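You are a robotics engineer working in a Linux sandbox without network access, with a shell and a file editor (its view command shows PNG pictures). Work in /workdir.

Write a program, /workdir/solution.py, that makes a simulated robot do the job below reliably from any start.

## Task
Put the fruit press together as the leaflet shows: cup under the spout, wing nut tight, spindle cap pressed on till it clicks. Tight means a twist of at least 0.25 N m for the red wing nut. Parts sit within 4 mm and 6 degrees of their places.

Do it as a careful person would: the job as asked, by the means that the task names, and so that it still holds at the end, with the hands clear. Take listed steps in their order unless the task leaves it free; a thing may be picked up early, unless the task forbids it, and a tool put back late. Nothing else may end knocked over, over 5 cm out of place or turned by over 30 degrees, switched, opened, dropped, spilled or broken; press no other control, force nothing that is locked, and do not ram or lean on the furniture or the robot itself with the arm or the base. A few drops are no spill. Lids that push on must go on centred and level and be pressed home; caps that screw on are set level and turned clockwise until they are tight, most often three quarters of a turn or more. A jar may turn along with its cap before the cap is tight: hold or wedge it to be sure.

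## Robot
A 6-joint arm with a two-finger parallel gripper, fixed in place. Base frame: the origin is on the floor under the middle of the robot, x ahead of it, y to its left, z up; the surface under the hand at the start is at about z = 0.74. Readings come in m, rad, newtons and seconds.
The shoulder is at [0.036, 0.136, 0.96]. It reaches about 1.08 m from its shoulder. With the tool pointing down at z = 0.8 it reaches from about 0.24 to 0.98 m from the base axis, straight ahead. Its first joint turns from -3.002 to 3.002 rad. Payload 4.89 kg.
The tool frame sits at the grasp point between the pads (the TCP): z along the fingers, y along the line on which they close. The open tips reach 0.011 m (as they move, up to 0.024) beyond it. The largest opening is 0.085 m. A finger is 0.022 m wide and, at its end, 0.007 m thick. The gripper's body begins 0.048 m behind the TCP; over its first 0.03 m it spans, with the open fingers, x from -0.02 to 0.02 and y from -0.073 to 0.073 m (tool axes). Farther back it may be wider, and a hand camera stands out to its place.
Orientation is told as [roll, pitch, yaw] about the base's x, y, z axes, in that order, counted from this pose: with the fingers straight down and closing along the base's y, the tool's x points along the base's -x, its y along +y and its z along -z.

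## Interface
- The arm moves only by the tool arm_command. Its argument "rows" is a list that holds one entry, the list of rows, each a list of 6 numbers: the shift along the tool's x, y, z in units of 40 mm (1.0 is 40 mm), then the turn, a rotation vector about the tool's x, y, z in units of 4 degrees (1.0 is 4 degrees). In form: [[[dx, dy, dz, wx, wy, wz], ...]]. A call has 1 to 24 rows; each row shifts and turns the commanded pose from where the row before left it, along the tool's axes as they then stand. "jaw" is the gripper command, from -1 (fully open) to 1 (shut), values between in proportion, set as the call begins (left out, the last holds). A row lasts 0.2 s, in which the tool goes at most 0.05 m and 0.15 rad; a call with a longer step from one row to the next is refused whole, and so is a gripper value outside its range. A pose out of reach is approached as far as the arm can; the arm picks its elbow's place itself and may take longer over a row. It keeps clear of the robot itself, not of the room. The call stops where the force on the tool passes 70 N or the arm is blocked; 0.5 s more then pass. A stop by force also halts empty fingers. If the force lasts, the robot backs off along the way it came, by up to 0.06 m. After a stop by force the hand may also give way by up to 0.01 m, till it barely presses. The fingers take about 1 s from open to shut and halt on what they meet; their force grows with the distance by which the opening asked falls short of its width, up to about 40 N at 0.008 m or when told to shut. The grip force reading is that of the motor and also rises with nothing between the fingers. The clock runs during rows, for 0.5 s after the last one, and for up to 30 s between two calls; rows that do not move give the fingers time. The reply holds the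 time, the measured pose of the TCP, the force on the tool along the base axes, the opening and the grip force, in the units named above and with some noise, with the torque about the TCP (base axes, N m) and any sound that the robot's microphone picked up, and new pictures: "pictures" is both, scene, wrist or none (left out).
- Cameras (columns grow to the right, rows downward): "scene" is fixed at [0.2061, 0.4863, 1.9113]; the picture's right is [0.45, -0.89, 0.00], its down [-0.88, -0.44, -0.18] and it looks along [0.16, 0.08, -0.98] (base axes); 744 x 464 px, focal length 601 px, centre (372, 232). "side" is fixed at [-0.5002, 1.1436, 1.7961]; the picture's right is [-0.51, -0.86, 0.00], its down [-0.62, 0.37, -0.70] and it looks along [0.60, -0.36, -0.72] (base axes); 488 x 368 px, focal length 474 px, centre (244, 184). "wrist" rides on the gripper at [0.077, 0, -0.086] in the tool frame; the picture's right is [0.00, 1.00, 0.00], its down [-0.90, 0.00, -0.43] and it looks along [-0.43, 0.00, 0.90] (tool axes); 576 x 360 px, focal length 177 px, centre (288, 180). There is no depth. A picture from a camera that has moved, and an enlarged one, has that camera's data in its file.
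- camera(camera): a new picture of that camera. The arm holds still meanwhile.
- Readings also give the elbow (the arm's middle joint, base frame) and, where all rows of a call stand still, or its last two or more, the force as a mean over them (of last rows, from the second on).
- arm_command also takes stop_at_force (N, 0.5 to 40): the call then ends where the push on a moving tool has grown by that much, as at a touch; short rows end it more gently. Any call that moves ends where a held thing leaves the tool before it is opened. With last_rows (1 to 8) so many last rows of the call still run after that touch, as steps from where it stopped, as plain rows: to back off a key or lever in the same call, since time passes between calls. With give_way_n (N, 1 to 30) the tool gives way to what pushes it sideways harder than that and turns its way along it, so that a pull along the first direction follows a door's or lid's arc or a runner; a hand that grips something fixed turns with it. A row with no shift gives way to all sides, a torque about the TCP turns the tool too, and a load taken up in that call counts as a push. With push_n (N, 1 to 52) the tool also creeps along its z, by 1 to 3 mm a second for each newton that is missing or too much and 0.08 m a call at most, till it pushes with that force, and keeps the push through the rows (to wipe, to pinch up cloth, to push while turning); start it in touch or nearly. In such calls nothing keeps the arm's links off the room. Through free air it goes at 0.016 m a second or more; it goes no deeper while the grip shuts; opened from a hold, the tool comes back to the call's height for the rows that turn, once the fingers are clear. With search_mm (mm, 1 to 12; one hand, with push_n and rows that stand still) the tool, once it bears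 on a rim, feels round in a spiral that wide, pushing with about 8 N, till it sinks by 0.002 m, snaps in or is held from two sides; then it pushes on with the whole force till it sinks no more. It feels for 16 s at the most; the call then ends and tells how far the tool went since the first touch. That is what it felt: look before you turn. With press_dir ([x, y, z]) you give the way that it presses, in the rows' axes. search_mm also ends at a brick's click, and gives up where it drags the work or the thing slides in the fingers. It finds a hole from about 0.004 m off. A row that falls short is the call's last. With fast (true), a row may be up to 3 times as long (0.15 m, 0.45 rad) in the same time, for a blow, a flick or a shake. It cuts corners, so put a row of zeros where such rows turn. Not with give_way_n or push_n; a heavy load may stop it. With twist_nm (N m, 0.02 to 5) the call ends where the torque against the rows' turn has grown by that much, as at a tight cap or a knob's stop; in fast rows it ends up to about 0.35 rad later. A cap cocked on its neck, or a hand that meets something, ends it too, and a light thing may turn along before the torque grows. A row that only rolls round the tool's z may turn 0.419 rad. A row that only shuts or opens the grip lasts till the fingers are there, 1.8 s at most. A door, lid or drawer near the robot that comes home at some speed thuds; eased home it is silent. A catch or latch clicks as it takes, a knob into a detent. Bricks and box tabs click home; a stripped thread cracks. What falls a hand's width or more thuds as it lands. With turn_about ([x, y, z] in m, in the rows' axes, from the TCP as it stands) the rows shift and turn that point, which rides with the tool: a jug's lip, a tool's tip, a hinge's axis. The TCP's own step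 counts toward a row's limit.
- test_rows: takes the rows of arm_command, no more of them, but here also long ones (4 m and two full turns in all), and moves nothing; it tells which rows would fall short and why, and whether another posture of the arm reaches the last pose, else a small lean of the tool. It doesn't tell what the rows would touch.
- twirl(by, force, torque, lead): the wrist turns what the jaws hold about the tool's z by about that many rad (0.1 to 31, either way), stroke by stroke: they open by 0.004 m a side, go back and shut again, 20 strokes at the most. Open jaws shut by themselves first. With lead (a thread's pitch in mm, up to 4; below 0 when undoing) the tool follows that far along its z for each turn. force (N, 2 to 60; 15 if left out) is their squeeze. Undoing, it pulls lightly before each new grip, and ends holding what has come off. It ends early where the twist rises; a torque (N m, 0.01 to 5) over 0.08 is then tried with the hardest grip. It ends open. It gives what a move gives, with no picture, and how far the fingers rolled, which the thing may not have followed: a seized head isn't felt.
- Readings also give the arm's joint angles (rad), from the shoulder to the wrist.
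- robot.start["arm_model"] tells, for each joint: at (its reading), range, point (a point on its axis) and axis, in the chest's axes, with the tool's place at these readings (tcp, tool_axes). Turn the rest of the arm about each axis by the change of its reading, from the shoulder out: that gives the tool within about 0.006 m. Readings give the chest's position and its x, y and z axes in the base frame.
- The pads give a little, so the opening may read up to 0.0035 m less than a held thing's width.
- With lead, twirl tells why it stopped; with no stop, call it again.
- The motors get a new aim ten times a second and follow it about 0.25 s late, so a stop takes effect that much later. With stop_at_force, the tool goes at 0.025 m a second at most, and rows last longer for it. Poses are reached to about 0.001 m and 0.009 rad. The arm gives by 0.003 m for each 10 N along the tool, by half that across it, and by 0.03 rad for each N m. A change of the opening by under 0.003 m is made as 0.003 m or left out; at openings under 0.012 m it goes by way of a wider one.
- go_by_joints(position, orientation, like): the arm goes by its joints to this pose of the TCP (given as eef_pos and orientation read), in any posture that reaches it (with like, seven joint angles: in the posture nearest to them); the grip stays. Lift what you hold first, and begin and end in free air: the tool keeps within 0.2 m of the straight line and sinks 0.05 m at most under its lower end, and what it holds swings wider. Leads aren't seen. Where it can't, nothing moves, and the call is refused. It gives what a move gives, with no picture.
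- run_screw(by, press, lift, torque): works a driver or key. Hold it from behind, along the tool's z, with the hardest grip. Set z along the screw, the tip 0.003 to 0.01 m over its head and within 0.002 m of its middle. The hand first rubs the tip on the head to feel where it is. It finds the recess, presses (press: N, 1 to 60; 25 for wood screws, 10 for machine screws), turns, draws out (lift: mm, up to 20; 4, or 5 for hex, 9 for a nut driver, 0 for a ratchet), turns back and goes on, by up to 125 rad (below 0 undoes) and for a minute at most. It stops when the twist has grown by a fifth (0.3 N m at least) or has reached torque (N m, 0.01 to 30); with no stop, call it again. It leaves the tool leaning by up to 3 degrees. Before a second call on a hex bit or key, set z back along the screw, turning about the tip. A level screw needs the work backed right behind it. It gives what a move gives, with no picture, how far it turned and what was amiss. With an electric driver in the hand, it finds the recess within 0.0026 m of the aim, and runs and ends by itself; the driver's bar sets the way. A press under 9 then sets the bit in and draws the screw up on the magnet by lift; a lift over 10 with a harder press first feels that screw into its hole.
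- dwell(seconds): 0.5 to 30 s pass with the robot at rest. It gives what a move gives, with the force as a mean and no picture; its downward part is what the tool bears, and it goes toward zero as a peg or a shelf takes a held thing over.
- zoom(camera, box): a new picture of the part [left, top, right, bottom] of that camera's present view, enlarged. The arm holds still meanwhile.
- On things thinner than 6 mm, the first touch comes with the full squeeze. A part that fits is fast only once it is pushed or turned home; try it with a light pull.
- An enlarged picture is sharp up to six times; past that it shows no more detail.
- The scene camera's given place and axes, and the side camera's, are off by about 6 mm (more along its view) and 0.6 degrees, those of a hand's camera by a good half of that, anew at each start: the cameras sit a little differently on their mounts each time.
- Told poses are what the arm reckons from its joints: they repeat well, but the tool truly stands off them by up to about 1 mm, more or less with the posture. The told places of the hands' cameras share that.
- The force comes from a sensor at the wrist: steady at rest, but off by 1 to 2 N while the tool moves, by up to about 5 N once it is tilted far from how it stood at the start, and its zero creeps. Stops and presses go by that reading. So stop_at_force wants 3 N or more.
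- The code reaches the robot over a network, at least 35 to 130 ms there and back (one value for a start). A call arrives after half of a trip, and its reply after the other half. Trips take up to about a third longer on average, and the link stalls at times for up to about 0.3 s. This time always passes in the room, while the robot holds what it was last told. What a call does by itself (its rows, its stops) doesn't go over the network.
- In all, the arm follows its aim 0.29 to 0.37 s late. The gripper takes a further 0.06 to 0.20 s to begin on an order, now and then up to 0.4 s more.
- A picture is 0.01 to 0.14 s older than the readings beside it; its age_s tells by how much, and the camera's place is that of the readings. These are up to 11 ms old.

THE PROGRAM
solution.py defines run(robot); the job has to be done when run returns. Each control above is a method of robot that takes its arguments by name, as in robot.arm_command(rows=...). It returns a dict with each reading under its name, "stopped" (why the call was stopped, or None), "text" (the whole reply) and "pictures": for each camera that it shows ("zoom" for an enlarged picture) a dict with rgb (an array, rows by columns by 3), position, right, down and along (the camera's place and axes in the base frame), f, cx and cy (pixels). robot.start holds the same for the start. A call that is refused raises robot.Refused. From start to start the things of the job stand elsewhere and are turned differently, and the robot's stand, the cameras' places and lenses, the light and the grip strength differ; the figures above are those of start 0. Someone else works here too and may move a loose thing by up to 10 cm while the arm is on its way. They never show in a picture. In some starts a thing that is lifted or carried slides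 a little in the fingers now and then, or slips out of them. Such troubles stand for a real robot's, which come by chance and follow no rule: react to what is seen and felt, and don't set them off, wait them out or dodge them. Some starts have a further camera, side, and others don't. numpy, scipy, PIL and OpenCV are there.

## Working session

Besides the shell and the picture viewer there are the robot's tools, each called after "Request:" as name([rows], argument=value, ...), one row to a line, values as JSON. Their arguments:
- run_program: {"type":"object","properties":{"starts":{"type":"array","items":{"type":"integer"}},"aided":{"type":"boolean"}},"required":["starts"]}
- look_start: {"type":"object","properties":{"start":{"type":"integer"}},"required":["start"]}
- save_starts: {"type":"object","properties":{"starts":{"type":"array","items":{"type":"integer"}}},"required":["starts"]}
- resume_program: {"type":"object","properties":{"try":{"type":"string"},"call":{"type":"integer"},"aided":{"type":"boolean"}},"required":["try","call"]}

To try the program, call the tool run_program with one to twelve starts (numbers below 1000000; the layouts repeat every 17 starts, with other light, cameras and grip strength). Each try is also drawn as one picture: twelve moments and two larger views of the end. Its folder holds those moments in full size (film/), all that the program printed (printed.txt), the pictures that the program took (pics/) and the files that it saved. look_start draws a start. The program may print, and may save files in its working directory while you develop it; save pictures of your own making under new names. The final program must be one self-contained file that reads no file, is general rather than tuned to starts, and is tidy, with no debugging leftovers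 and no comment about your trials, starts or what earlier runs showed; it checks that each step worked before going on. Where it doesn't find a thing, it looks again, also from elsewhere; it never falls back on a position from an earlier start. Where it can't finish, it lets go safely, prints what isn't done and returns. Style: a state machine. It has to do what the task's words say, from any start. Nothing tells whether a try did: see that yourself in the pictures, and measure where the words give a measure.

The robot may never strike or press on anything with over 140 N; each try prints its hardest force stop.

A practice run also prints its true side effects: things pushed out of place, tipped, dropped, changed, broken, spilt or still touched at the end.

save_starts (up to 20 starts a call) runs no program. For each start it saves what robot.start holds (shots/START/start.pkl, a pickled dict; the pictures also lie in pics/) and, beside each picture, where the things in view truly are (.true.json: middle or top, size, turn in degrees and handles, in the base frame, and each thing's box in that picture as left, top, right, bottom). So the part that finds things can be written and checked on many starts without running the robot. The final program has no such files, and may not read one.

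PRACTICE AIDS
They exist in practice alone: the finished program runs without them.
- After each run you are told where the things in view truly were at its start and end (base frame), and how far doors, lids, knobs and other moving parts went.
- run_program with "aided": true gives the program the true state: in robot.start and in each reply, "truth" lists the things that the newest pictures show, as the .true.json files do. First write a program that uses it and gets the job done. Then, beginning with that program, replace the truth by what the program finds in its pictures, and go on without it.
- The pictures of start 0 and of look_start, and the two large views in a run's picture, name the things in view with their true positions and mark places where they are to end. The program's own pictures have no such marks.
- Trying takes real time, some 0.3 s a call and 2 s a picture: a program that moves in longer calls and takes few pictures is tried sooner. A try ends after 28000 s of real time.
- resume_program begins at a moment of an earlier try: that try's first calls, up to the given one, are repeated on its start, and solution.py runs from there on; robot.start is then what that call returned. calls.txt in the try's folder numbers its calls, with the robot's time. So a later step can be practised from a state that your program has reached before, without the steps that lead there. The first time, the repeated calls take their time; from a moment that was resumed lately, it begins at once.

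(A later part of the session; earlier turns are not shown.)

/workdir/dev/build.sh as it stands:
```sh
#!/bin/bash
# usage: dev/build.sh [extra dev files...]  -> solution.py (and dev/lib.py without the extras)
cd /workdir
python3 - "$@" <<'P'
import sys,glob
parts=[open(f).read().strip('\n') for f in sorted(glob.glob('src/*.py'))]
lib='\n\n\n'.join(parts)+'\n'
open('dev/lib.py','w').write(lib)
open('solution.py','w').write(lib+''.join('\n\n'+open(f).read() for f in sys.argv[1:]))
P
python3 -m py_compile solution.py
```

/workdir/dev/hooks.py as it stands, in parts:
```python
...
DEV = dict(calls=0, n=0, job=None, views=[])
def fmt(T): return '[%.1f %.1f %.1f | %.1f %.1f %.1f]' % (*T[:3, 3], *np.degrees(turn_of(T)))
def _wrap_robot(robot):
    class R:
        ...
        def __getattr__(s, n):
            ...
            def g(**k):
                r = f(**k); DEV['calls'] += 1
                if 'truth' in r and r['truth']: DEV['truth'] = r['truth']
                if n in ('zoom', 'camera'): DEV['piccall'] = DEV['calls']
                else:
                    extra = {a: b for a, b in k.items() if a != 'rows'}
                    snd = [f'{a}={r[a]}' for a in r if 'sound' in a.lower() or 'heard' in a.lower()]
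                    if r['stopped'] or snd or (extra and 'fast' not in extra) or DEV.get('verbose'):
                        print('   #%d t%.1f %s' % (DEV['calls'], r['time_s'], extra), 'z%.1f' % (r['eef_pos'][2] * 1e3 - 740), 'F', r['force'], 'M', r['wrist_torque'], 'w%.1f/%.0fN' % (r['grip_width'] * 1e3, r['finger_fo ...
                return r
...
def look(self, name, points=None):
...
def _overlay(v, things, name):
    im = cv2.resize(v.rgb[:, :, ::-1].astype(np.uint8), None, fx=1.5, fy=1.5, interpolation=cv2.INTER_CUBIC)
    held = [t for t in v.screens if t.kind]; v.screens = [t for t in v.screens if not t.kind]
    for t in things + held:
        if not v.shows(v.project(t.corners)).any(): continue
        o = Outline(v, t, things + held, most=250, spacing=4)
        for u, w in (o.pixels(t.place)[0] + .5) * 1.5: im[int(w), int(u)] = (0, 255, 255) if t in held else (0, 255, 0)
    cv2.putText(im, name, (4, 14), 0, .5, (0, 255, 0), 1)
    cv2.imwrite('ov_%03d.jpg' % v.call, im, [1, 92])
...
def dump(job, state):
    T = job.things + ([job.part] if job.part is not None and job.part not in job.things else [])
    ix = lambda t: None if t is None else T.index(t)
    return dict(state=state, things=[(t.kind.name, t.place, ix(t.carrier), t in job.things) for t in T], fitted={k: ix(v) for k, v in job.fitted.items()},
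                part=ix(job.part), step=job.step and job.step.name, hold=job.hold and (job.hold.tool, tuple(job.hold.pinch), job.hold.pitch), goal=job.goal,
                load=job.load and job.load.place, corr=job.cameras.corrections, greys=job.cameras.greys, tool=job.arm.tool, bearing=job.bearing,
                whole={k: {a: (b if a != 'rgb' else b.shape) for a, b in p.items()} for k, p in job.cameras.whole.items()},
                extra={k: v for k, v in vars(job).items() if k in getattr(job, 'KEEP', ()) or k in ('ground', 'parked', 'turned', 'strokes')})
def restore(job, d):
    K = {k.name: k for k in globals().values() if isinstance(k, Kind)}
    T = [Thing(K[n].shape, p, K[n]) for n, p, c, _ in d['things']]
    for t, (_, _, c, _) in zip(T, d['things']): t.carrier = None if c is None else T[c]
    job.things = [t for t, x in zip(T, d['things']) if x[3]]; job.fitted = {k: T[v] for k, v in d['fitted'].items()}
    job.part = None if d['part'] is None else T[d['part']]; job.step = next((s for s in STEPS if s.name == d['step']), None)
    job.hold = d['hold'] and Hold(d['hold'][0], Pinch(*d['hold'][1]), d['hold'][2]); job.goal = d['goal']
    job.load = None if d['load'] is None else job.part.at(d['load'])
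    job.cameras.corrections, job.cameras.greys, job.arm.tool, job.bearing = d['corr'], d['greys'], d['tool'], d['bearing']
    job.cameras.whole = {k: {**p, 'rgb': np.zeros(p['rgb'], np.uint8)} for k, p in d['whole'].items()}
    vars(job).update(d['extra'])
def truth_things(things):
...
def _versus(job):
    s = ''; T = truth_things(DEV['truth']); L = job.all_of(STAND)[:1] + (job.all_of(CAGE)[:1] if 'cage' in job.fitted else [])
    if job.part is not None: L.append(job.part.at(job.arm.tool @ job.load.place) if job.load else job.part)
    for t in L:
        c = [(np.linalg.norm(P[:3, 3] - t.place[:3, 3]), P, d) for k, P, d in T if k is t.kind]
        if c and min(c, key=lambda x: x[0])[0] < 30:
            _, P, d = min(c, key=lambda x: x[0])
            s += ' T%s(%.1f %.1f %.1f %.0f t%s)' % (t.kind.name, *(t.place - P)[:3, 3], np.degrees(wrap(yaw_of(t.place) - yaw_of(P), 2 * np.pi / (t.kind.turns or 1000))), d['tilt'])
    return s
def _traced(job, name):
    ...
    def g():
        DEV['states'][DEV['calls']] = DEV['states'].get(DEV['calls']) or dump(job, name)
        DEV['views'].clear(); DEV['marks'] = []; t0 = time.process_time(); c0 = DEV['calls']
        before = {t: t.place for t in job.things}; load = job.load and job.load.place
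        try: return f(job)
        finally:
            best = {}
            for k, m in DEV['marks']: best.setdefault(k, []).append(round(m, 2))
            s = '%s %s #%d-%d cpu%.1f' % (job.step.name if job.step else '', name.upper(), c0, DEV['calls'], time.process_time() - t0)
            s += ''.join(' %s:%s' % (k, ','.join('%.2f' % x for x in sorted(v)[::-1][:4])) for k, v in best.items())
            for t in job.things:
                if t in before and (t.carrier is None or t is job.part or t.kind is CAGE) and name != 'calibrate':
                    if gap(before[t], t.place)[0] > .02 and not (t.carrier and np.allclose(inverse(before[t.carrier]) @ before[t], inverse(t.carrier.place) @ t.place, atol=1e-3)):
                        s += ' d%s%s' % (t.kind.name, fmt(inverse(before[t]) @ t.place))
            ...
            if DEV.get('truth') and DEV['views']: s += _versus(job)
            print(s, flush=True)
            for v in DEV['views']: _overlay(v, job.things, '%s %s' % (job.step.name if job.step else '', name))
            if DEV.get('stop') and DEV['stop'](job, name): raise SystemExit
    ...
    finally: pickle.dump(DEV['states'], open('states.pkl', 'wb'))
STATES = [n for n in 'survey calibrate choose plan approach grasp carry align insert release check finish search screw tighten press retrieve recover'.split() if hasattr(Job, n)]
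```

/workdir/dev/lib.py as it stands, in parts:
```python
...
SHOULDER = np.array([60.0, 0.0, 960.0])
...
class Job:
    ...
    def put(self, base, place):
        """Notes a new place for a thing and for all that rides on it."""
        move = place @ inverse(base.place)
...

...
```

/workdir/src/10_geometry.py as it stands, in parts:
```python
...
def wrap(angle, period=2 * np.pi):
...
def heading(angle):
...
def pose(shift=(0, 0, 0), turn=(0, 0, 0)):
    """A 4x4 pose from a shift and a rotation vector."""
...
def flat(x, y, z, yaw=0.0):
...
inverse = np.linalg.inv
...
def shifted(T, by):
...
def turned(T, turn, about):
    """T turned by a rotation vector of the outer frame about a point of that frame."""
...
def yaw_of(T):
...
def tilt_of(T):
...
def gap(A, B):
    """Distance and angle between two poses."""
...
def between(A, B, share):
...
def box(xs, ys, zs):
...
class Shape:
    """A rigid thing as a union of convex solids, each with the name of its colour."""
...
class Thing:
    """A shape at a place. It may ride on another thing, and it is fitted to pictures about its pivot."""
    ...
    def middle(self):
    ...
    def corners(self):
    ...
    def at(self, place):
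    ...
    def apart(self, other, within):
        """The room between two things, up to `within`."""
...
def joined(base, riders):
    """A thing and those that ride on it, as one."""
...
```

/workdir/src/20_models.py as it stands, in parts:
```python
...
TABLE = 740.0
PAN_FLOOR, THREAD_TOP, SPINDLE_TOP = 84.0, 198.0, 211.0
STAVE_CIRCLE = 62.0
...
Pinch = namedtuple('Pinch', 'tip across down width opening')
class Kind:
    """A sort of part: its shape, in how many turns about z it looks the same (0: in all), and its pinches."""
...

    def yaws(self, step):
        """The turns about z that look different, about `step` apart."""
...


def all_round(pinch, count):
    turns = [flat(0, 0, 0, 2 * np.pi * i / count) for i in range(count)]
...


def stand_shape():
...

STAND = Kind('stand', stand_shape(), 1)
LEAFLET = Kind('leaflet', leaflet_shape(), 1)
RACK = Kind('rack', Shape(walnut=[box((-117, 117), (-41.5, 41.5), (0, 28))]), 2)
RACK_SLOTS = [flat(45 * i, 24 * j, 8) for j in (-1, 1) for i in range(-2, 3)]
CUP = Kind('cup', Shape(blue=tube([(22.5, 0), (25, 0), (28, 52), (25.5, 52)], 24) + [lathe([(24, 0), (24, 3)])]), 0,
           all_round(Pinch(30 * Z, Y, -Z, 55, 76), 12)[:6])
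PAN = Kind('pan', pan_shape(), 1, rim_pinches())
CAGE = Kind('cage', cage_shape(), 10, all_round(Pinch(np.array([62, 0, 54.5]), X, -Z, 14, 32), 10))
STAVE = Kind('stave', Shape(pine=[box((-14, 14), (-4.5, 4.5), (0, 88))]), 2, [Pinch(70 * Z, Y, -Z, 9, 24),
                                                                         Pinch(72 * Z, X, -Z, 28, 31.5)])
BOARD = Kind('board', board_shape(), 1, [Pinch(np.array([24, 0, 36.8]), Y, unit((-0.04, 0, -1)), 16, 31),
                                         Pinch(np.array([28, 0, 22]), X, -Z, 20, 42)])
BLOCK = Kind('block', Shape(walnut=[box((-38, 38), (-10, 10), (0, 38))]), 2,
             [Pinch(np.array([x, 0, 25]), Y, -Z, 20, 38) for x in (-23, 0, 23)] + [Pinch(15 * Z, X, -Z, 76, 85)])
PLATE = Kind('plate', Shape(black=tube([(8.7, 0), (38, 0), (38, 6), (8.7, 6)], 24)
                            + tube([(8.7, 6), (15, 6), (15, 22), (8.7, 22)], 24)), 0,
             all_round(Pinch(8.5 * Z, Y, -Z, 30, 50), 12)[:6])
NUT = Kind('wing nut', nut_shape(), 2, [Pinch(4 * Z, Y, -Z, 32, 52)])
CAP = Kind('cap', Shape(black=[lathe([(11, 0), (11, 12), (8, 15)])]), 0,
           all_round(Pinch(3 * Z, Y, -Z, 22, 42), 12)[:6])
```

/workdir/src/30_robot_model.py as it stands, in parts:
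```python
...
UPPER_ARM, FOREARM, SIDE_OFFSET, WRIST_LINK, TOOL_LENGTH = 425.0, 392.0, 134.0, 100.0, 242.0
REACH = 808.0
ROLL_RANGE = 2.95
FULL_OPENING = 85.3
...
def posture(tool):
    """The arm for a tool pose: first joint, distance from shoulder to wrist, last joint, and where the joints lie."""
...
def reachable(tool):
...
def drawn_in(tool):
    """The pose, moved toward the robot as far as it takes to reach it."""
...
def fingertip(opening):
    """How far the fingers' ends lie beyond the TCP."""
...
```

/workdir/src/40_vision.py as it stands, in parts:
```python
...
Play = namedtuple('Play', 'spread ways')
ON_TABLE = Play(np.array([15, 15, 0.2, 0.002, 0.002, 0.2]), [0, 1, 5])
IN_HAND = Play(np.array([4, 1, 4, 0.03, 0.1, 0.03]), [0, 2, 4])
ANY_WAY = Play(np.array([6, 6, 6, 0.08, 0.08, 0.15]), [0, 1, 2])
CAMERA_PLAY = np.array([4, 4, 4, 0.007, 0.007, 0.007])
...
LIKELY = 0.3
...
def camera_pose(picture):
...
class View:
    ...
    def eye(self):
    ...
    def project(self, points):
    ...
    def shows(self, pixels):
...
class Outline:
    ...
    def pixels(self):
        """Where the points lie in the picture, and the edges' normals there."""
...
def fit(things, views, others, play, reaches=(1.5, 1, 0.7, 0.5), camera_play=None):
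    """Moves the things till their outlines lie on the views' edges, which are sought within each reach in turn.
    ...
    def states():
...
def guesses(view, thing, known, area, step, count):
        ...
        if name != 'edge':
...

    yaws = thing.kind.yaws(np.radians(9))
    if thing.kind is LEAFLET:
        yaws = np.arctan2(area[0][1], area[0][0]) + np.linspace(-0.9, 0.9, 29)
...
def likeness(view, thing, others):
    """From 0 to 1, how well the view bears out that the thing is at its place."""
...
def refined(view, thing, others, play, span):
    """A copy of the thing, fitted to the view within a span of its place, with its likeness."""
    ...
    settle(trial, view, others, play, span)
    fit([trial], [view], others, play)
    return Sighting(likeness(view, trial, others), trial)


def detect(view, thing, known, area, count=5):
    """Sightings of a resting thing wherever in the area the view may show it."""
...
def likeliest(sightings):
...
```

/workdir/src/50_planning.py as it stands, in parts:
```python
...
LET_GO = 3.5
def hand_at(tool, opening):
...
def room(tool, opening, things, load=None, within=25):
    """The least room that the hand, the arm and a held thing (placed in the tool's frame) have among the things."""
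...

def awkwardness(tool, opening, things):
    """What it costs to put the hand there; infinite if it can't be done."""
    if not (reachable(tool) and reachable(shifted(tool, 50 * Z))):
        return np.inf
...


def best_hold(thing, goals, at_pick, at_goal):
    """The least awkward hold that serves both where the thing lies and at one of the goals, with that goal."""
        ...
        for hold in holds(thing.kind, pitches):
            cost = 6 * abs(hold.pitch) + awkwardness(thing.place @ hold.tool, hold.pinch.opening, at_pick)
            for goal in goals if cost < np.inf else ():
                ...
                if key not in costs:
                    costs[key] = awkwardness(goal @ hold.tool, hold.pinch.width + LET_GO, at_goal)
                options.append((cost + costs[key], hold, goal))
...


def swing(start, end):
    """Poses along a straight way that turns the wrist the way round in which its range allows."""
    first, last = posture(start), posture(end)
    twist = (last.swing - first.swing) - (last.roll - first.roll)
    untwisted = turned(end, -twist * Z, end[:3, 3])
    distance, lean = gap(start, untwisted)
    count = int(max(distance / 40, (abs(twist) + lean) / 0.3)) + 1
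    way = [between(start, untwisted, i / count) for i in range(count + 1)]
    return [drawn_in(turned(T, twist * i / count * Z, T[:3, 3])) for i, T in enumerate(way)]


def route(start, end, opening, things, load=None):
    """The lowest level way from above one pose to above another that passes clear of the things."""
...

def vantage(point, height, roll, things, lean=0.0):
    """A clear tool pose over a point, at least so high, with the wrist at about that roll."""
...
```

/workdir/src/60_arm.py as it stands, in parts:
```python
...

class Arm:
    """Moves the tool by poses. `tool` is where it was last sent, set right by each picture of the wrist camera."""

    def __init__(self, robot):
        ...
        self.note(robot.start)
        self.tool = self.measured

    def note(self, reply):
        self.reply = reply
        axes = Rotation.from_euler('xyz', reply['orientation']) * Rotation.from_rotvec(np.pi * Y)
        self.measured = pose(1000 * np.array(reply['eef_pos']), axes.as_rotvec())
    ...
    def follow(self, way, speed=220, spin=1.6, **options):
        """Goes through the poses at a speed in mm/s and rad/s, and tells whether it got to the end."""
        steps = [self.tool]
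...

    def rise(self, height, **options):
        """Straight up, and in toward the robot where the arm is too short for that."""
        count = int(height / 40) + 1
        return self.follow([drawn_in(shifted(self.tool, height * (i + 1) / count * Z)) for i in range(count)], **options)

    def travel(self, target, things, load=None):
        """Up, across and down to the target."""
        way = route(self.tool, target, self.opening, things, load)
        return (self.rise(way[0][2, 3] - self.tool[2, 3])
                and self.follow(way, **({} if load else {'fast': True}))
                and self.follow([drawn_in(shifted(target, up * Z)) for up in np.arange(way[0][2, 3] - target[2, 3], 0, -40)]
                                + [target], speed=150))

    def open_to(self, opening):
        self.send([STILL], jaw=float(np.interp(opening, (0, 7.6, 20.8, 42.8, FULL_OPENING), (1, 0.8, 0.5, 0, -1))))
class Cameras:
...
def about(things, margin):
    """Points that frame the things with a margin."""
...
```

```bash
cd /workdir && python3 - <<'E'
p='src/20_models.py'; s=open(p).read()
a=s.index("    def yaws(self, step)"); b=s.index("def all_round")
s=s[:a].rstrip()+"\n\n\n"+s[b:]
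s=s.replace("STAND = Kind('stand', stand_shape(), 1)","STAND = Kind('stand', stand_shape(), 1, all_round(Pinch(160 * Z, X, -Z, 14, 40), 12)[:6])")
s=s.replace("""STAVE = Kind('stave', Shape(pine=[box((-14, 14), (-4.5, 4.5), (0, 88))]), 2, [Pinch(70 * Z, Y, -Z, 9, 24),
                                                                         Pinch(72 * Z, X, -Z, 28, 31.5)])""","""STAVE = Kind('stave', Shape(pine=[box((-14, 14), (-4.5, 4.5), (0, 88))]), 2,
             [Pinch(70 * Z, Y, -Z, 9, 24), Pinch(72 * Z, X, -Z, 28, 31.5)])""")
open(p,'w').write(s)

p='src/40_vision.py'; s=open(p).read()
s=s.replace("""    yaws = thing.kind.yaws(np.radians(9))
""","""    turns = thing.kind.turns if tilt_of(thing.place) < 0.3 else 1
    yaws = wrap(np.arange(0, 40, turns or 40) * np.pi / 20) / (turns or 1)
""")
s=s.replace("ANY_WAY = Play(","SEATED = Play(np.array([1.5, 1.5, 0.3, 0.03, 0.03, 0.05]), [0, 1, 5])\nANY_WAY = Play(")
s=s.replace("""    fit([trial], [view], others, play)
    return""","""    fit([trial], [view], others, play)
    if not thing.kind.turns:
        trial.place = trial.place @ flat(0, 0, 0, -yaw_of(inverse(thing.place) @ trial.place))
    return""")
open(p,'w').write(s)

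p='src/50_planning.py'; s=open(p).read()
s=s.replace('''def awkwardness(tool, opening, things):
    """What it costs to put the hand there; infinite if it can't be done."""
    if not (reachable(tool) and reachable(shifted(tool, 50 * Z))):''','''def awkwardness(tool, opening, lift, things):
    """What it costs to put the hand there and to lift it so high; infinite if it can't be done."""
    if not (reachable(tool) and reachable(shifted(tool, lift * Z))):''')
s=s.replace("def best_hold(thing, goals, at_pick, at_goal):","def best_hold(thing, goals, hover, things):")
s=s.replace("hold.pinch.opening, at_pick)","hold.pinch.opening, 25, things)").replace("hold.pinch.width + LET_GO, at_goal)","hold.pinch.width + LET_GO, hover, things)")
open(p,'w').write(s)
p='src/30_robot_model.py'; s=open(p).read()
s=s.replace("REACH = 808.0","REACH = 811.0")
open(p,'w').write(s)

p='src/60_arm.py'; s=open(p).read()
s=s.replace('''class Arm:
''','''class Interrupted(Exception):
    """A move didn't get to its end, or a held part was lost."""


class Arm:
''')
s=s.replace('''        """Goes through the poses at a speed in mm/s and rad/s, and tells whether it got to the end."""''','''        """Goes through the poses at a speed in mm/s and rad/s. A move that feels its way tells if it got there."""''')
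s=s.replace("""                self.tool = self.measured
                return False
""","""                self.tool = self.measured
                if options.keys() & {'stop_at_force', 'twist_nm'}:
                    return False
                raise Interrupted(self.reply['stopped'] or 'the arm fell short')
""")
a=s.index("    def rise("); b=s.index("    def open_to")
s=s[:a]+'''    def rise(self, height, **options):
        """Straight up, and in toward the robot where the arm is too short for that."""
        count = int(height / 40) + 1
        self.follow([drawn_in(shifted(self.tool, height * (i + 1) / count * Z)) for i in range(count)], **options)

    def travel(self, target, things, load=None):
        """Up, across and down to the target, or as near to it as the arm reaches."""
        way = route(self.tool, target, self.opening, things, load)
        ups = np.arange(0, way[0][2, 3] - self.tool[2, 3], 40)
        downs = np.arange(0, way[0][2, 3] - target[2, 3], 40)[::-1]
        self.follow([drawn_in(shifted(self.tool, up * Z)) for up in ups[1:]] + way[:1] * 1 + way
                    + [drawn_in(shifted(target, up * Z)) for up in downs])

'''+s[b:]
s=s.replace(" + way[:1] * 1 + way\n"," + way\n")
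open(p,'w').write(s)
E
cat > src/65_world.py <<'E'
# ---------------------------------------------------------------- what is known of the table

class World:
    """The things that have been found, with their places."""

    def __init__(self):
        self.things, self.footprints, self.mirages = [], [], []

    def all_of(self, kind):
        return [thing for thing in self.things if thing.kind is kind]

    def first(self, kind):
        return self.all_of(kind)[0]

    def without(self, *things):
        return [thing for thing in self.things if thing not in things]

    def riders(self, base):
        return [rider for thing in self.things if thing.carrier is base for rider in [thing] + self.riders(thing)]

    def put(self, base, place):
        """Notes a new place for a thing and for all that rides on it."""
        move = place @ inverse(base.place)
        for thing in [base] + self.riders(base):
            thing.place = move @ thing.place

    def forget(self, thing):
        """Strikes out a thing that isn't where it was thought to be."""
        self.things = self.without(thing, *self.riders(thing))

    def spot(self, kind, sights, count):
        """Adds the likeliest things of a kind that the views, each with its area, show, till there are so many."""
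        model = Thing(kind.shape, flat(0, 0, TABLE), kind)
        slots = RACK_SLOTS if kind is RACK else []
        model = joined(model, [Thing(STAVE.shape, model.place @ slot) for slot in slots])
        found = [sighting for view, area in sights for sighting in detect(view, model, self.things, area)]
        for mark, thing in sorted(found, key=lambda sighting: -sighting.mark):
            if mark > LIKELY and len(self.all_of(kind)) < count and all(thing.apart(t, 1) > -3 for t in self.things):
                thing = Thing(kind.shape, thing.place, kind)
                self.things += [thing] + [Thing(STAVE.shape, thing.place @ slot, STAVE, thing) for slot in slots]
                self.footprints += list(thing.corners[:, :2])

    def locate(self, thing, view, span, radius=0, play=ON_TABLE):
        """Sets right the place of a thing and its riders, sought within a span and, with a radius, farther off.

        Tells whether the view shows it."""
        riders = self.riders(thing)
        group, others = joined(thing, riders), self.without(thing, *riders)
        found = [refined(view, group, others, play, span)]
        mark, best = likeliest(found + (detect(view, group, others, (group.middle, radius), 4) if radius else []))
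        if mark > LIKELY:
            self.put(thing, best.place)
        return mark > LIKELY

    def watch(self, view, centre):
        """Checks the things round another one that the view shows, and finds those again that have been moved."""
        for thing in self.without(centre):
            near = thing.carrier is None and thing.kind is not LEAFLET and thing.apart(centre, 130) < 130
            if near and view.shows(view.project(thing.corners)).mean() > 0.7 and not self.locate(thing, view, 12):
                self.locate(thing, view, 12, MOVED)

    def clearings(self, thing, spots, yaws):
        """Upright places for a thing, with its middle over one of the spots, on the table and clear of all else."""
        table = cv2.convexHull(np.float32(self.footprints))
        for spot, yaw in itertools.product(spots, yaws):
            there = thing.at(flat(*spot[:2], TABLE, yaw) @ pose(-thing.shape.middle * (1, 1, 0)))
            if (all(cv2.pointPolygonTest(table, corner[:2], True) > -5 for corner in there.corners[::5])
                    and all(there.apart(other, 30) > 15 for other in self.without(thing))):
                yield there.place
E
cat > src/70_job.py <<'E'
# ---------------------------------------------------------------- the job

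# A step of the leaflet: the part, the part that it is set on, its place on that one, how far from that place it
# is aimed, and how high above it the part waits to be lined up. A step without a base sets a part down on the table.
Step = namedtuple('Step', 'name kind base place aim hover')

STEPS = [Step('cup', CUP, STAND, flat(124, 0, 14), 1.2 * X, 95),
         Step('pan', PAN, STAND, flat(0, 0, 80), 0 * X, 142),
         Step('cage', CAGE, STAND, flat(0, 0, PAN_FLOOR), 0 * X, 34),
         *[Step(f'stave {i + 1}', STAVE, CAGE, flat(0, 0, 0, i * np.pi / 5) @ flat(STAVE_CIRCLE, 0, 0, np.pi / 2), 0 * X, 76)
           for i in range(10)],
         *[Step(f'board {i + 1}', BOARD, STAND, flat(0, 0, PAN_FLOOR, i * np.pi), 0.6 * X, 136) for i in range(2)],
         *[Step(f'block {i + 1}', BLOCK, STAND, flat(0, y, 120), 0 * X, 100) for i, y in enumerate((20, -20))],
         Step('plate', PLATE, STAND, flat(0, 0, 158), 0 * X, 63),
         Step('wing nut', NUT, STAND, flat(0, 0, 180), 0 * X, 41),
         Step('cap', CAP, STAND, flat(0, 0, SPINDLE_TOP - 11), 0 * X, 21)]

INVENTORY = {STAND: 1, RACK: 1, LEAFLET: 1, PAN: 1, CAGE: 1, CUP: 1, PLATE: 1, NUT: 1, BOARD: 2, BLOCK: 2, CAP: 1}
OVER_ALL = TABLE + SPINDLE_TOP + 18
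EASY_REACH = 805.0
STROKE_END = 2.7


class GiveUp(Exception):
    """The job can't be finished."""


class Job:
    """A state machine: each state is a method that returns the next state, or None at the end."""

    def __init__(self, robot):
        self.robot, self.arm, self.world = robot, Arm(robot), World()
        self.cameras = Cameras(robot, self.arm)
        self.fitted, self.tries, self.calibrated = {}, Counter(), False
        self.step = self.part = self.hold = self.goal = self.load = None
        scene = camera_pose(robot.start['pictures']['scene'])
        aim = scene[:3, 3] + scene[:3, 2] * (TABLE - scene[2, 3]) / scene[2, 2]
        self.bearing = np.arctan2(aim[1], aim[0])

    def run(self):
        state = self.survey
        while state:
            try:
                state = state()
            except Interrupted:
                state = self.recover

    def count(self, what, most):
        self.tries[what] += 1
        if self.tries[what] > most:
            raise GiveUp(f'{what} too often')

    def seat(self, step=None):
        step = step or self.step
        return self.world.first(step.base).place @ step.place if step.base else step.place

    def target(self, above):
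        """The tool pose that puts the held part so high above its goal."""
        return shifted(self.seat() @ self.goal @ inverse(self.load.place), above * Z)

    def over(self, place, height=0.0):
        """The pose from which the hand looks at the part at that place: clear above it, and at least so high."""
        tool = place @ self.hold.tool
        lowest = hand_at(tool, self.hold.pinch.width).corners[:, 2].min()
        lift = max(self.part.at(place).corners[:, 2].max() + 25, height) - lowest
        return drawn_in(tool @ pose(lift / tool[2, 2] * Z))

    def sights(self):
        """One set of views of the table after the other, each view with the area that it covers."""
        arm, cameras, things = self.arm, self.cameras, self.world.things
        arm.travel(vantage(450 * heading(self.bearing - 1.15), TABLE + 380, 0, things), things)
        centres = [760 * heading(self.bearing + side) + TABLE * Z for side in (-0.42, 0, 0.42)]
        self.whole = [(cameras.look('scene'), (centres[1], 650))]
        yield [(cameras.look('scene', [centre + 370 * heading(a) for a in range(6)]), (centre, 340)) for centre in centres]

    # The states.

    def survey(self):
        """Finds the things that aren't known."""
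        world = self.world
        for sights in self.sights():
            for kind, count in INVENTORY.items():
                if len(world.all_of(kind)) < count:
                    world.spot(kind, self.whole if kind.shape.radius > 120 and kind is not PAN else sights, count)
        return self.choose if self.calibrated else self.calibrate

    def calibrate(self):
        """Looks at the stand from four sides to learn how the wrist camera truly sits on the hand."""
        world, cameras, stand = self.world, self.cameras, self.world.first(STAND)
        surveyed, views = stand.place, []
        self.arm.open_to(FULL_OPENING)
        for roll, height in itertools.cycle(((-2.3, 360), (-0.8, 270), (0.8, 360), (2.3, 270))):
            self.count('looked at the stand', 14)
            self.arm.travel(vantage(stand.middle, TABLE + height, roll, world.things), world.things)
            before, view = stand.place, cameras.look('wrist', about([stand], 50))
            world.locate(stand, view, 15, MOVED)
            views = views + [view] if gap(before, stand.place)[0] < 20 else [view]
            if len(views) == 4:
                break
        fit([stand], views, world.things, ON_TABLE, (8, 6, 4))
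        cameras.corrections['wrist'] = fit([stand], views, world.things, ON_TABLE, (6, 5, 4, 3, 2, 1.5, 1, 0.8), CAMERA_PLAY)
        if min(likeness(view, stand, world.things) for view in views) < LIKELY:
            cameras.corrections['wrist'] = np.eye(4)
            return self.calibrate
        offset = (stand.place - surveyed)[:3, 3]
        if np.linalg.norm(offset) < 25:
            cameras.corrections['scene'] = pose(offset @ camera_pose(cameras.whole['scene'])[:3, :3])
            for thing in world.without(stand):
                thing.place = shifted(thing.place, offset)
        self.calibrated = True
        return self.choose

    def choose(self):
        """Takes up the leaflet's next step; of like steps, the farthest one first."""
        pending = [step for step in STEPS if step.name not in self.fitted]
        if not pending:
            return self.finish
        self.step = max((step for step in pending if step.kind is pending[0].kind),
                        key=lambda step: np.linalg.norm(self.seat(step)[:2, 3]))
        return self.plan

    def plan(self):
        """Chooses a part and a hold that suits both ends of its way; failing that, one to set it down better."""
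        world, step = self.world, self.step
        free = [thing for thing in world.all_of(step.kind) if thing not in self.fitted.values()]
        free.sort(key=lambda thing: (thing is not self.part, np.linalg.norm(thing.middle[:2])))
        turns = step.kind.turns or 12
        goals = [self.seat() @ pose(step.aim, 2 * np.pi * i / turns * Z) for i in range(turns)]
        for self.part in free:
            plan = best_hold(self.part, goals, step.hover, world.without(self.part))
            if plan:
                self.hold, goal = plan
                if step.kind is NUT:
                    goal = goal @ flat(0, 0, 0, posture(goal @ self.hold.tool).roll + STROKE_END)
                self.goal = inverse(self.seat()) @ goal
                return self.approach
        raise GiveUp('no hold')

    def approach(self):
        """From above all things, makes sure of the part and of what stands round it."""
        world, part = self.world, self.part
        self.count('went for the part', 8)
        self.arm.open_to(self.hold.pinch.opening)
        self.arm.travel(self.over(part.place, OVER_ALL), world.things)
        expected, base = part.place, part.carrier or part
        view = self.cameras.look('wrist', about([base], 110))
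        if not (part.carrier and world.locate(base, view, 12) or world.locate(base, view, 12, MOVED)):
            raise GiveUp('part not seen')
        world.watch(view, base)
        distance, angle = gap(expected, part.place)
        cramped = awkwardness(part.place @ self.hold.tool, self.hold.pinch.opening, 25, world.without(part)) == np.inf
        return self.choose if distance > 25 or angle > 0.15 or cramped else self.aim

    def aim(self):
        """From close by, measures the part's place."""
        part = self.part
        self.arm.move(self.over(part.place))
        view = self.cameras.look('wrist', about([part], 25))
        return self.grasp if self.world.locate(part, view, 4, play=SEATED if part.carrier else ON_TABLE) else self.approach

    def grasp(self):
        arm, part, pinch = self.arm, self.part, self.hold.pinch
        tool, over = part.place @ self.hold.tool, self.over(part.place)
        arm.move(between(over, tool, 17 / gap(over, tool)[0]), speed=80)
        arm.move(tool, stop_at_force=6)
        if gap(arm.tool, tool)[0] > 2.5:
            arm.move(over, speed=80)
            return self.approach
        arm.open_to(pinch.width - (4 if part.kind is CUP else 8))
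        self.world.forget(part)
        part.carrier = None
        self.load = part.at(inverse(arm.tool) @ part.place)
        arm.rise(25, speed=40)
        return self.carry

    def carry(self):
        """Takes the part to above its goal, and makes sure of what stands there before it goes lower."""
        arm, world = self.arm, self.world
        arm.travel(self.target(max(self.step.hover, OVER_ALL - self.seat()[2, 3] - 10)), world.things, self.load)
        if gap(arm.tool, self.target(self.step.hover))[0] > 4:
            stand = world.first(STAND)
            view = self.cameras.look('wrist', about([stand], 110))
            view.screens.append(self.load.at(arm.tool @ self.load.place))
            if not (world.locate(stand, view, 6) or world.locate(stand, view, 6, MOVED)):
                raise GiveUp('stand not seen')
            arm.travel(self.target(self.step.hover), world.things, self.load)
        return self.align

    def align(self):
        """Sees the part in the hand and its seat in one picture, and lines the two up."""
        arm, world, base = self.arm, self.world, self.world.first(self.step.base)
        self.count('lined the part up', 8)
        held = self.load.at(arm.tool @ self.load.place)
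        view = self.cameras.look('wrist', about([held, held.at(self.seat())], 40))
        held.place = arm.tool @ self.load.place
        held.pivot = inverse(self.load.place) @ pose((fingertip(arm.opening) - 8) * Z)
        mark, held = likeliest([refined(view, held, world.things, IN_HAND, span) for span in (3, 12)])
        self.load.place = inverse(arm.tool) @ held.place
        view.screens.append(held)
        world.locate(world.first(STAND), view, 4)
        if base.carrier:
            world.locate(base, view, 2, play=SEATED)
        distance, angle = gap(arm.tool, self.target(self.step.hover))
        arm.move(self.target(self.step.hover), speed=50, spin=0.3)
        return self.align if distance > 4 or angle > 0.05 else self.insert

    def insert(self):
        """Lowers the part till it bears on something, which has to be its seat."""
        arm = self.arm
        arm.move(self.target(4), speed=20, stop_at_force=5) and arm.move(self.target(-1.5), speed=8, stop_at_force=4)
        short = arm.measured[2, 3] - self.target(0)[2, 3]
        print('   short %.1f' % short)
        if self.step.kind in (NUT, CAP):
            return self.finish
        if short > 3:
            arm.rise(self.step.hover - short, speed=40)
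            return self.align
        return self.release

    def release(self):
        arm, world, part, pinch = self.arm, self.world, self.part, self.hold.pinch
        openings = np.linspace(pinch.opening, pinch.width + LET_GO, 4)
        arm.open_to(next((opening for opening in openings if room(arm.tool, opening, world.things) > 3), openings[-1]))
        part.place, part.carrier, self.load = self.seat() @ self.goal, world.first(self.step.base), None
        world.things.append(part)
        arm.rise(self.over(part.place)[2, 3] - arm.tool[2, 3], speed=50)
        return self.check

    def check(self):
        part = self.part
        view = self.cameras.look('wrist', about([part], 25))
        self.world.locate(part, view, 4, play=ANY_WAY)
        self.fitted[self.step.name] = part
        self.tries.clear()
        return self.choose

    def recover(self):
        self.cameras.look('wrist')
        self.cameras.look('scene')
        raise GiveUp('interrupted')

    def finish(self):
        return None


def run(robot):
    Job(robot).run()
E
python3 - <<'E'
p='/workdir/src/65_world.py'; s=open(p).read()
s=s.replace("class World:","MOVED = 125.0\n\n\nclass World:",1); open(p,'w').write(s)
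p='/workdir/dev/hooks.py'; s=open(p).read()
s=s.replace("job.things","job.world.things").replace("job.all_of","job.world.all_of")
s=s.replace("for u, w in (o.pixels(t.place)[0] + .5) * 1.5: im[int(w), int(u)] =","for u, w in (o.pixels()[0] + .5) * 1.5 - .5: im[int(w):int(w) + 2, int(u):int(u) + 2] =")
s=s.replace("most=250, spacing=4","most=200, spacing=6")
s=s.replace("if k in getattr(job, 'KEEP', ()) or k in ('ground', 'parked', 'turned', 'strokes')})","if k in ('calibrated', 'tries', 'turned', 'strokes')}, footprints=job.world.footprints)")
s=s.replace("    vars(job).update(d['extra'])","    vars(job).update(d['extra']); job.world.footprints = d['footprints']")
s=s.replace("'survey calibrate choose plan approach grasp","'survey calibrate choose plan approach aim grasp")
s=s.replace("""                    snd = [f'{a}={r[a]}' for a in r if 'sound' in a.lower() or 'heard' in a.lower()]
""","""                    snd = [l for l in r['text'].split('\\n') if l.split(':')[0] not in KNOWN]
""")
s=s.replace("def fmt(T)","KNOWN = ('time_s', 'eef_pos', 'orientation', 'force', 'mean force', 'wrist_torque', 'grip_width', 'finger_force', 'joint angles', 'elbow', \"joints allow a turn about the tool's z of\", 'chest position', 'chest axes', 'truth', '')\ndef fmt(T)",1)
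s=s.replace("            print(s, flush=True)\n","            if name != 'choose': print(s, flush=True)\n")
open(p,'w').write(s)
E
dev/build.sh dev/hooks.py
```

```text
(no output)
```

Request:
run_program(starts=[13], aided=true)

```text
start 13: the program ran to its end; ended at 2 s after 3 calls; force stops 0; side effects: none; picture: runs/009_start13/film.png
truly, at the start (base frame, m): press stand middle [0.451, 0.661, 0.845], turned 136.0 degrees; blue juice cup middle [0.403, 0.381, 0.766], turned 125.0 degrees; white juice pan middle [0.258, 0.93, 0.751], turned 54.0 degrees; hoop cage middle [0.165, 0.649, 0.773], turned -6.0 degrees; stave middle [0.656, 0.469, 0.792], turned -46.0 degrees; stave middle [0.687, 0.436, 0.792], turned -46.0 degrees; stave middle [0.718, 0.404, 0.792], turned -46.0 degrees; stave middle [0.749, 0.371, 0.792], turned -46.0 degrees; stave middle [0.78, 0.338, 0.792], turned -46.0 degrees; stave middle [0.691, 0.502, 0.792], turned -46.0 degrees; stave middle [0.722, 0.469, 0.792], turned -46.0 degrees; stave middle [0.753, 0.437, 0.792], turned -46.0 degrees; stave middle [0.784, 0.404, 0.792], turned -46.0 degrees; stave middle [0.815, 0.371, 0.792], turned -46.0 degrees; half-round pressing board middle [0.686, 0.221, 0.761], turned -143.0 degrees; pressing block middle [0.751, 0.148, 0.759], turned -29.0 degrees
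truly, at the end (base frame, m): press stand middle [0.451, 0.661, 0.845], turned 136.0 degrees; blue juice cup middle [0.403, 0.381, 0.766], turned 125.0 degrees; white juice pan middle [0.258, 0.93, 0.751], turned 54.0 degrees; hoop cage middle [0.165, 0.649, 0.773], turned -6.0 degrees; stave middle [0.656, 0.469, 0.792], turned -46.0 degrees; stave middle [0.687, 0.436, 0.792], turned -46.0 degrees; stave middle [0.718, 0.404, 0.792], turned -46.0 degrees; stave middle [0.749, 0.371, 0.792], turned -46.0 degrees; stave middle [0.78, 0.338, 0.792], turned -46.0 degrees; stave middle [0.691, 0.502, 0.792], turned -46.0 degrees; stave middle [0.722, 0.469, 0.792], turned -46.0 degrees; stave middle [0.753, 0.437, 0.792], turned -46.0 degrees; stave middle [0.784, 0.404, 0.792], turned -46.0 degrees; stave middle [0.815, 0.371, 0.792], turned -46.0 degrees; half-round pressing board middle [0.686, 0.221, 0.761], turned -143.0 degrees; pressing block middle [0.751, 0.148, 0.759], turned -29.0 degrees
   #1 t2.0 {} z380.2 F [0.0, 0.3, 0.3] M [-0.05, 0.0, -0.01] w85.2/0N out of reach, approached as far as the arm can: row 6 (row 6: the arm would meet the robot's body; short by 0.025 m and 0.017 rad) 
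 SURVEY #0-1 cpu0.0

 RECOVER #1-3 cpu0.0
Traceback (most recent call last):
  File "solution.py", line 1355, in run
    job.run()
    ~~~~~~~^^
  File "solution.py", line 1033, in run
    state = state()
  File "solution.py", line 1324, in g
    try: return f(job)
                ~^^^^^
  File "solution.py", line 1229, in recover
    raise GiveUp('interrupted')
<run_path>.GiveUp: interrupted
```

View /workdir/runs/008_start13/film.png

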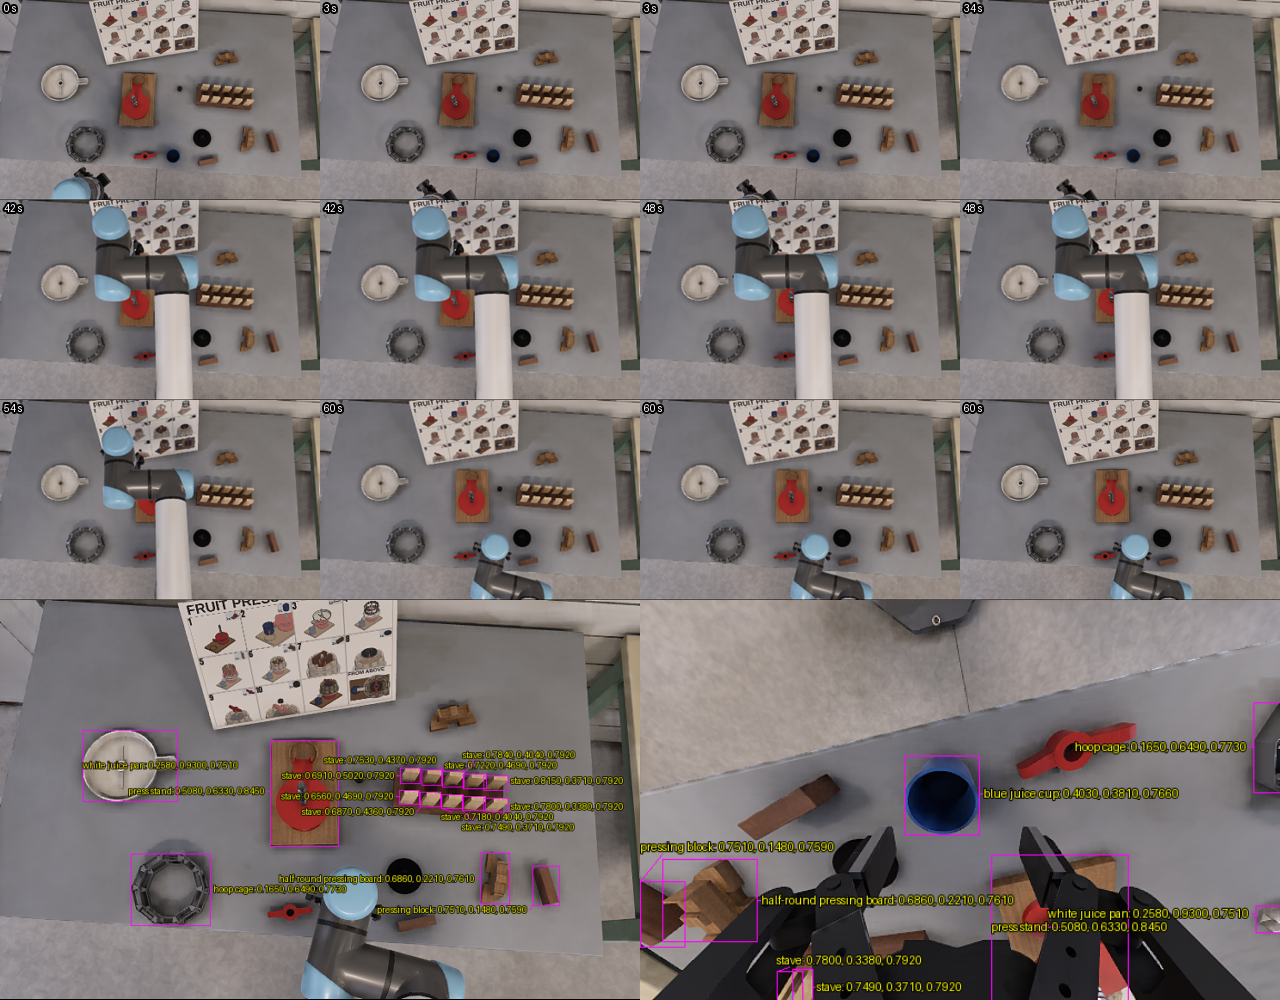

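```bash
cd /workdir/dev; python3 - <<'E'
from truth import *
d=state('008',6); print(np.degrees(d['bearing']), d['tool'])
T=vantage(450*heading(d['bearing']-1.15),TABLE+380,0,[]); print(T,posture(T))
print(posture(d['tool']))
s=pickle.load(open('../shots/13/start.pkl','rb')); print(s['eef_pos'],s['joint angles'])
E
```

```text
49.61405303363393 [[  -1.      0.09    0.    188.  ]
 [   0.09    1.      0.    376.2 ]
 [  -0.      0.     -1.   1119.9 ]
 [   0.      0.      0.      1.  ]]
[[  -0.78    0.62    0.    431.97]
 [   0.62    0.78    0.   -126.12]
 [   0.      0.     -1.   1120.  ]
 [   0.      0.      0.      1.  ]] Posture(swing=np.float64(-0.6750613274225082), stretch=np.float64(483.81020604572154), roll=np.float64(-5.551115123125783e-17), joints=array([[ 431.97, -126.12, 1272.  ],
       [ 431.97, -126.12, 1362.  ],
       [ 353.9 ,  -63.63, 1362.  ],
       [ 270.16, -168.23, 1362.  ],
       [ -35.84,   76.72, 1366.88]]))
Posture(swing=np.float64(0.8992617426703647), stretch=np.float64(485.8956349175711), roll=np.float64(0.9912589422881392), joints=array([[ 187.67,  375.93, 1271.9 ],
       [ 187.47,  375.76, 1361.9 ],
       [ 125.26,  297.48, 1361.62],
       [ 230.16,  214.1 , 1361.62],
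       [ -13.7 ,  -92.74, 1368.16]]))
[0.1483, 0.4571, 1.0206] [1.089, -0.063, 0.0, 1.95, 1.887, 1.571, 1.087]
```

```bash
cd /workdir && python3 - <<'E'
p='src/50_planning.py'; s=open(p).read()
a=s.index("def swing("); b=s.index("def route(")
s=s[:a]+'''def swing(start, end):
    """Poses along an arc round the shoulder that turn the wrist the way round in which its range allows."""
    first, last = posture(start), posture(end)
    sweep = wrap(last.swing - first.swing)
    twist = first.roll - last.roll
    unswung = turned(turned(end, -twist * Z, end[:3, 3]), -sweep * Z, SHOULDER)
    count = int(max(gap(start, end)[0] / 40, (abs(sweep + twist) + gap(start, unswung)[1]) / 0.14)) + 1
    way = [(between(start, unswung, i / count), i / count) for i in range(count + 1)]
    return [drawn_in(turned(turned(T, share * twist * Z, T[:3, 3]), share * sweep * Z, SHOULDER)) for T, share in way]


'''+s[b:]
open(p,'w').write(s)
p='src/70_job.py'; s=open(p).read()
s=s.replace("vantage(450 * heading(self.bearing - 1.15), TABLE + 380, 0, things)","vantage(SHOULDER + 500 * heading(self.bearing - 0.9), TABLE + 330, 0, things)")
open(p,'w').write(s)
E
dev/build.sh dev/hooks.py; cd dev; python3 - <<'E'
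from truth import *
A=vantage(np.array([200,600,0]),1000,2.5,[]); B=vantage(np.array([800,200,0]),1000,-2.5,[],0.4)
w=swing(A,B); print(len(w),gap(w[0],A),gap(w[-1],B)); print(np.array([posture(T).roll for T in w])); print(np.array([gap(a,b) for a,b in zip(w,w[1:])]).max(0))
E
```

```text
33 (np.float64(0.0), np.float64(7.171544337107142e-18)) (np.float64(5.684341886080802e-14), np.float64(5.762113246218904e-17))
[ 2.5   2.34  2.18  2.02  1.86  1.7   1.54  1.39  1.23  1.08  0.93  0.78  0.64  0.49  0.35  0.2   0.06 -0.09 -0.23 -0.38 -0.53 -0.69 -0.85 -1.01 -1.17 -1.34 -1.51 -1.68
 -1.84 -2.01 -2.18 -2.34 -2.51]
[26.06  0.12]
```

Request:
run_program(starts=[13], aided=true)

```text
start 13: the program ran to its end; ended at 159 s after 71 calls; force stops 0; side effects: press cage is still touched; picture: runs/010_start13/film.png
truly, at the start (base frame, m): press stand middle [0.451, 0.661, 0.845], turned 136.0 degrees; blue juice cup middle [0.403, 0.381, 0.766], turned 125.0 degrees; white juice pan middle [0.258, 0.93, 0.751], turned 54.0 degrees; hoop cage middle [0.165, 0.649, 0.773], turned -6.0 degrees; stave middle [0.656, 0.469, 0.792], turned -46.0 degrees; stave middle [0.687, 0.436, 0.792], turned -46.0 degrees; stave middle [0.718, 0.404, 0.792], turned -46.0 degrees; stave middle [0.749, 0.371, 0.792], turned -46.0 degrees; stave middle [0.78, 0.338, 0.792], turned -46.0 degrees; stave middle [0.691, 0.502, 0.792], turned -46.0 degrees; stave middle [0.722, 0.469, 0.792], turned -46.0 degrees; stave middle [0.753, 0.437, 0.792], turned -46.0 degrees; stave middle [0.784, 0.404, 0.792], turned -46.0 degrees; stave middle [0.815, 0.371, 0.792], turned -46.0 degrees; half-round pressing board middle [0.686, 0.221, 0.761], turned -143.0 degrees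; pressing block middle [0.751, 0.148, 0.759], turned -29.0 degrees
truly, at the end (base frame, m): press stand middle [0.451, 0.661, 0.845], turned 136.0 degrees; blue juice cup middle [0.508, 0.721, 0.782], turned 141.0 degrees; white juice pan middle [0.435, 0.645, 0.831], turned 137.0 degrees; hoop cage middle [0.421, 0.632, 0.991], turned -44.0 degrees; stave middle [0.656, 0.469, 0.792], turned -46.0 degrees; stave middle [0.687, 0.436, 0.792], turned -46.0 degrees; stave middle [0.718, 0.404, 0.792], turned -46.0 degrees; stave middle [0.749, 0.371, 0.792], turned -46.0 degrees; stave middle [0.78, 0.338, 0.792], turned -46.0 degrees; stave middle [0.691, 0.502, 0.792], turned -46.0 degrees; stave middle [0.722, 0.469, 0.792], turned -46.0 degrees; stave middle [0.753, 0.437, 0.792], turned -46.0 degrees; stave middle [0.784, 0.404, 0.792], turned -46.0 degrees; stave middle [0.815, 0.371, 0.792], turned -46.0 degrees; half-round pressing board middle [0.686, 0.221, 0.761], turned -143.0 degrees; pressing block middle [0.751, 0.148, 0.759], turned -29.0 degrees
 6.5 ] roll 1.0/0.1
   #43 t106.5 {'jaw': 0.4727272727272727} z111.9 F [0.1, 0.8, -0.5] M [-0.11, 0.02, -0.01] w22.3/0N 
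pan APPROACH #42-45 cpu1.1 pan:0.51,0.51,0.41,0.40 dpan[2.2 -0.3 0.1 | 0.0 0.0 -1.2] Tstand(-0.5 1.3 0.2 -0 t0) Tpan(-0.1 0.1 0.3 -1 t0)
pan AIM #45-47 cpu0.2 pan:0.38 dpan[-0.4 -0.2 0.3 | 0.1 0.1 -0.1] Tstand(-0.5 1.3 0.2 -0 t0) Tpan(-0.5 0.2 0.7 -1 t0)
   #49 t116.7 {'stop_at_force': 6} z30.3 F [-0.7, 0.8, 0.5] M [-0.14, -0.09, -0.03] w22.3/0N 
   #50 t118.2 {'jaw': 1.0} z30.3 F [-0.5, 1.6, 0.7] M [-0.33, -0.26, 0.01] w4.8/28N 
pan GRASP #47-51 cpu0.0
pan CARRY #51-52 cpu0.1
pan ALIGN #52-54 cpu0.5 pan:0.43,0.43 stand:0.50 dstand[0.6 -1.2 0.0 | -0.0 0.0 0.3] slide[0.4 0.0 -0.9 | -0.2 0.4 0.3] Tstand(0.8 0.9 0.2 0 t0) Tpan(1.2 -0.9 1.2 0 t0)
   #55 t132.0 {'stop_at_force': 5} z162.0 F [-2.1, -1.0, -1.4] M [0.06, -0.49, 0.03] w4.8/27N 
   #56 t135.3 {'stop_at_force': 5} z115.0 F [-2.0, -0.2, -2.6] M [0.01, -0.42, 0.0] w4.8/28N 
   #57 t137.1 {'stop_at_force': 4} z110.2 F [-2.0, -0.1, -0.2] M [0.01, -0.37, 0.06] w4.8/28N 
   short 0.5
pan INSERT #54-57 cpu0.0
   #58 t138.5 {'jaw': 0.4727272727272727} z109.2 F [-1.3, 0.4, 1.2] M [-0.04, -0.22, 0.01] w22.8/0N 
pan RELEASE #57-59 cpu0.0
pan CHECK #59-60 cpu0.2 pan:0.52 dpan[1.4 -0.6 1.5 | -0.0 0.1 -0.2] Tstand(0.8 0.9 0.2 0 t0) Tpan(1.4 0.9 1.7 -1 t0)
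cage PLAN #60-60 cpu0.1 pitch 0 tip [62.   0.  54.5] roll -0.0/-0.9
   #61 t142.5 {'jaw': 0.24545454545454543} z154.4 F [-0.1, 0.8, 0.6] M [-0.11, -0.04, 0.02] w31.9/0N 
cage APPROACH #60-63 cpu1.0 cage:0.49,0.48,0.44,0.41 wing nut:0.66 dcage[-0.4 1.2 -0.1 | -0.0 -0.0 -0.6] dwing nut[0.6 -2.1 -0.0 | 0.0 -0.0 -0.4] Tstand(0.8 0.9 0.2 0 t0) Tcage(0.8 0.9 0.1 -1 t0)
cage AIM #63-65 cpu0.3 cage:0.39 dcage[-0.2 -0.6 0.2 | 0.1 0.1 -0.1] Tstand(0.8 0.9 0.2 0 t0) Tcage(0.4 0.4 0.4 -1 t0)
   #67 t152.6 {'stop_at_force': 6} z79.7 F [-0.6, 0.4, 1.0] M [-0.06, -0.08, -0.01] w31.9/0N 
   #68 t153.9 {'jaw': 0.8421052631578948} z79.7 F [0.2, 0.4, 0.9] M [0.02, -0.11, -0.03] w13.9/23N 
cage GRASP #65-69 cpu0.0
cage CARRY #69-71 cpu2.0 stand:0.00,0.00,0.00,0.00 Tstand(0.8 0.9 0.2 0 t0) Tcage(0.1 0.2 0.3 0 t0)
Traceback (most recent call last):
  File "solution.py", line 1355, in run
    job.run()
    ~~~~~~~^^
  File "solution.py", line 1033, in run
    state = state()
  File "solution.py", line 1324, in g
    try: return f(job)
                ~^^^^^
  File "solution.py", line 1174, in carry
    raise GiveUp('stand not seen')
<run_path>.GiveUp: stand not seen
```

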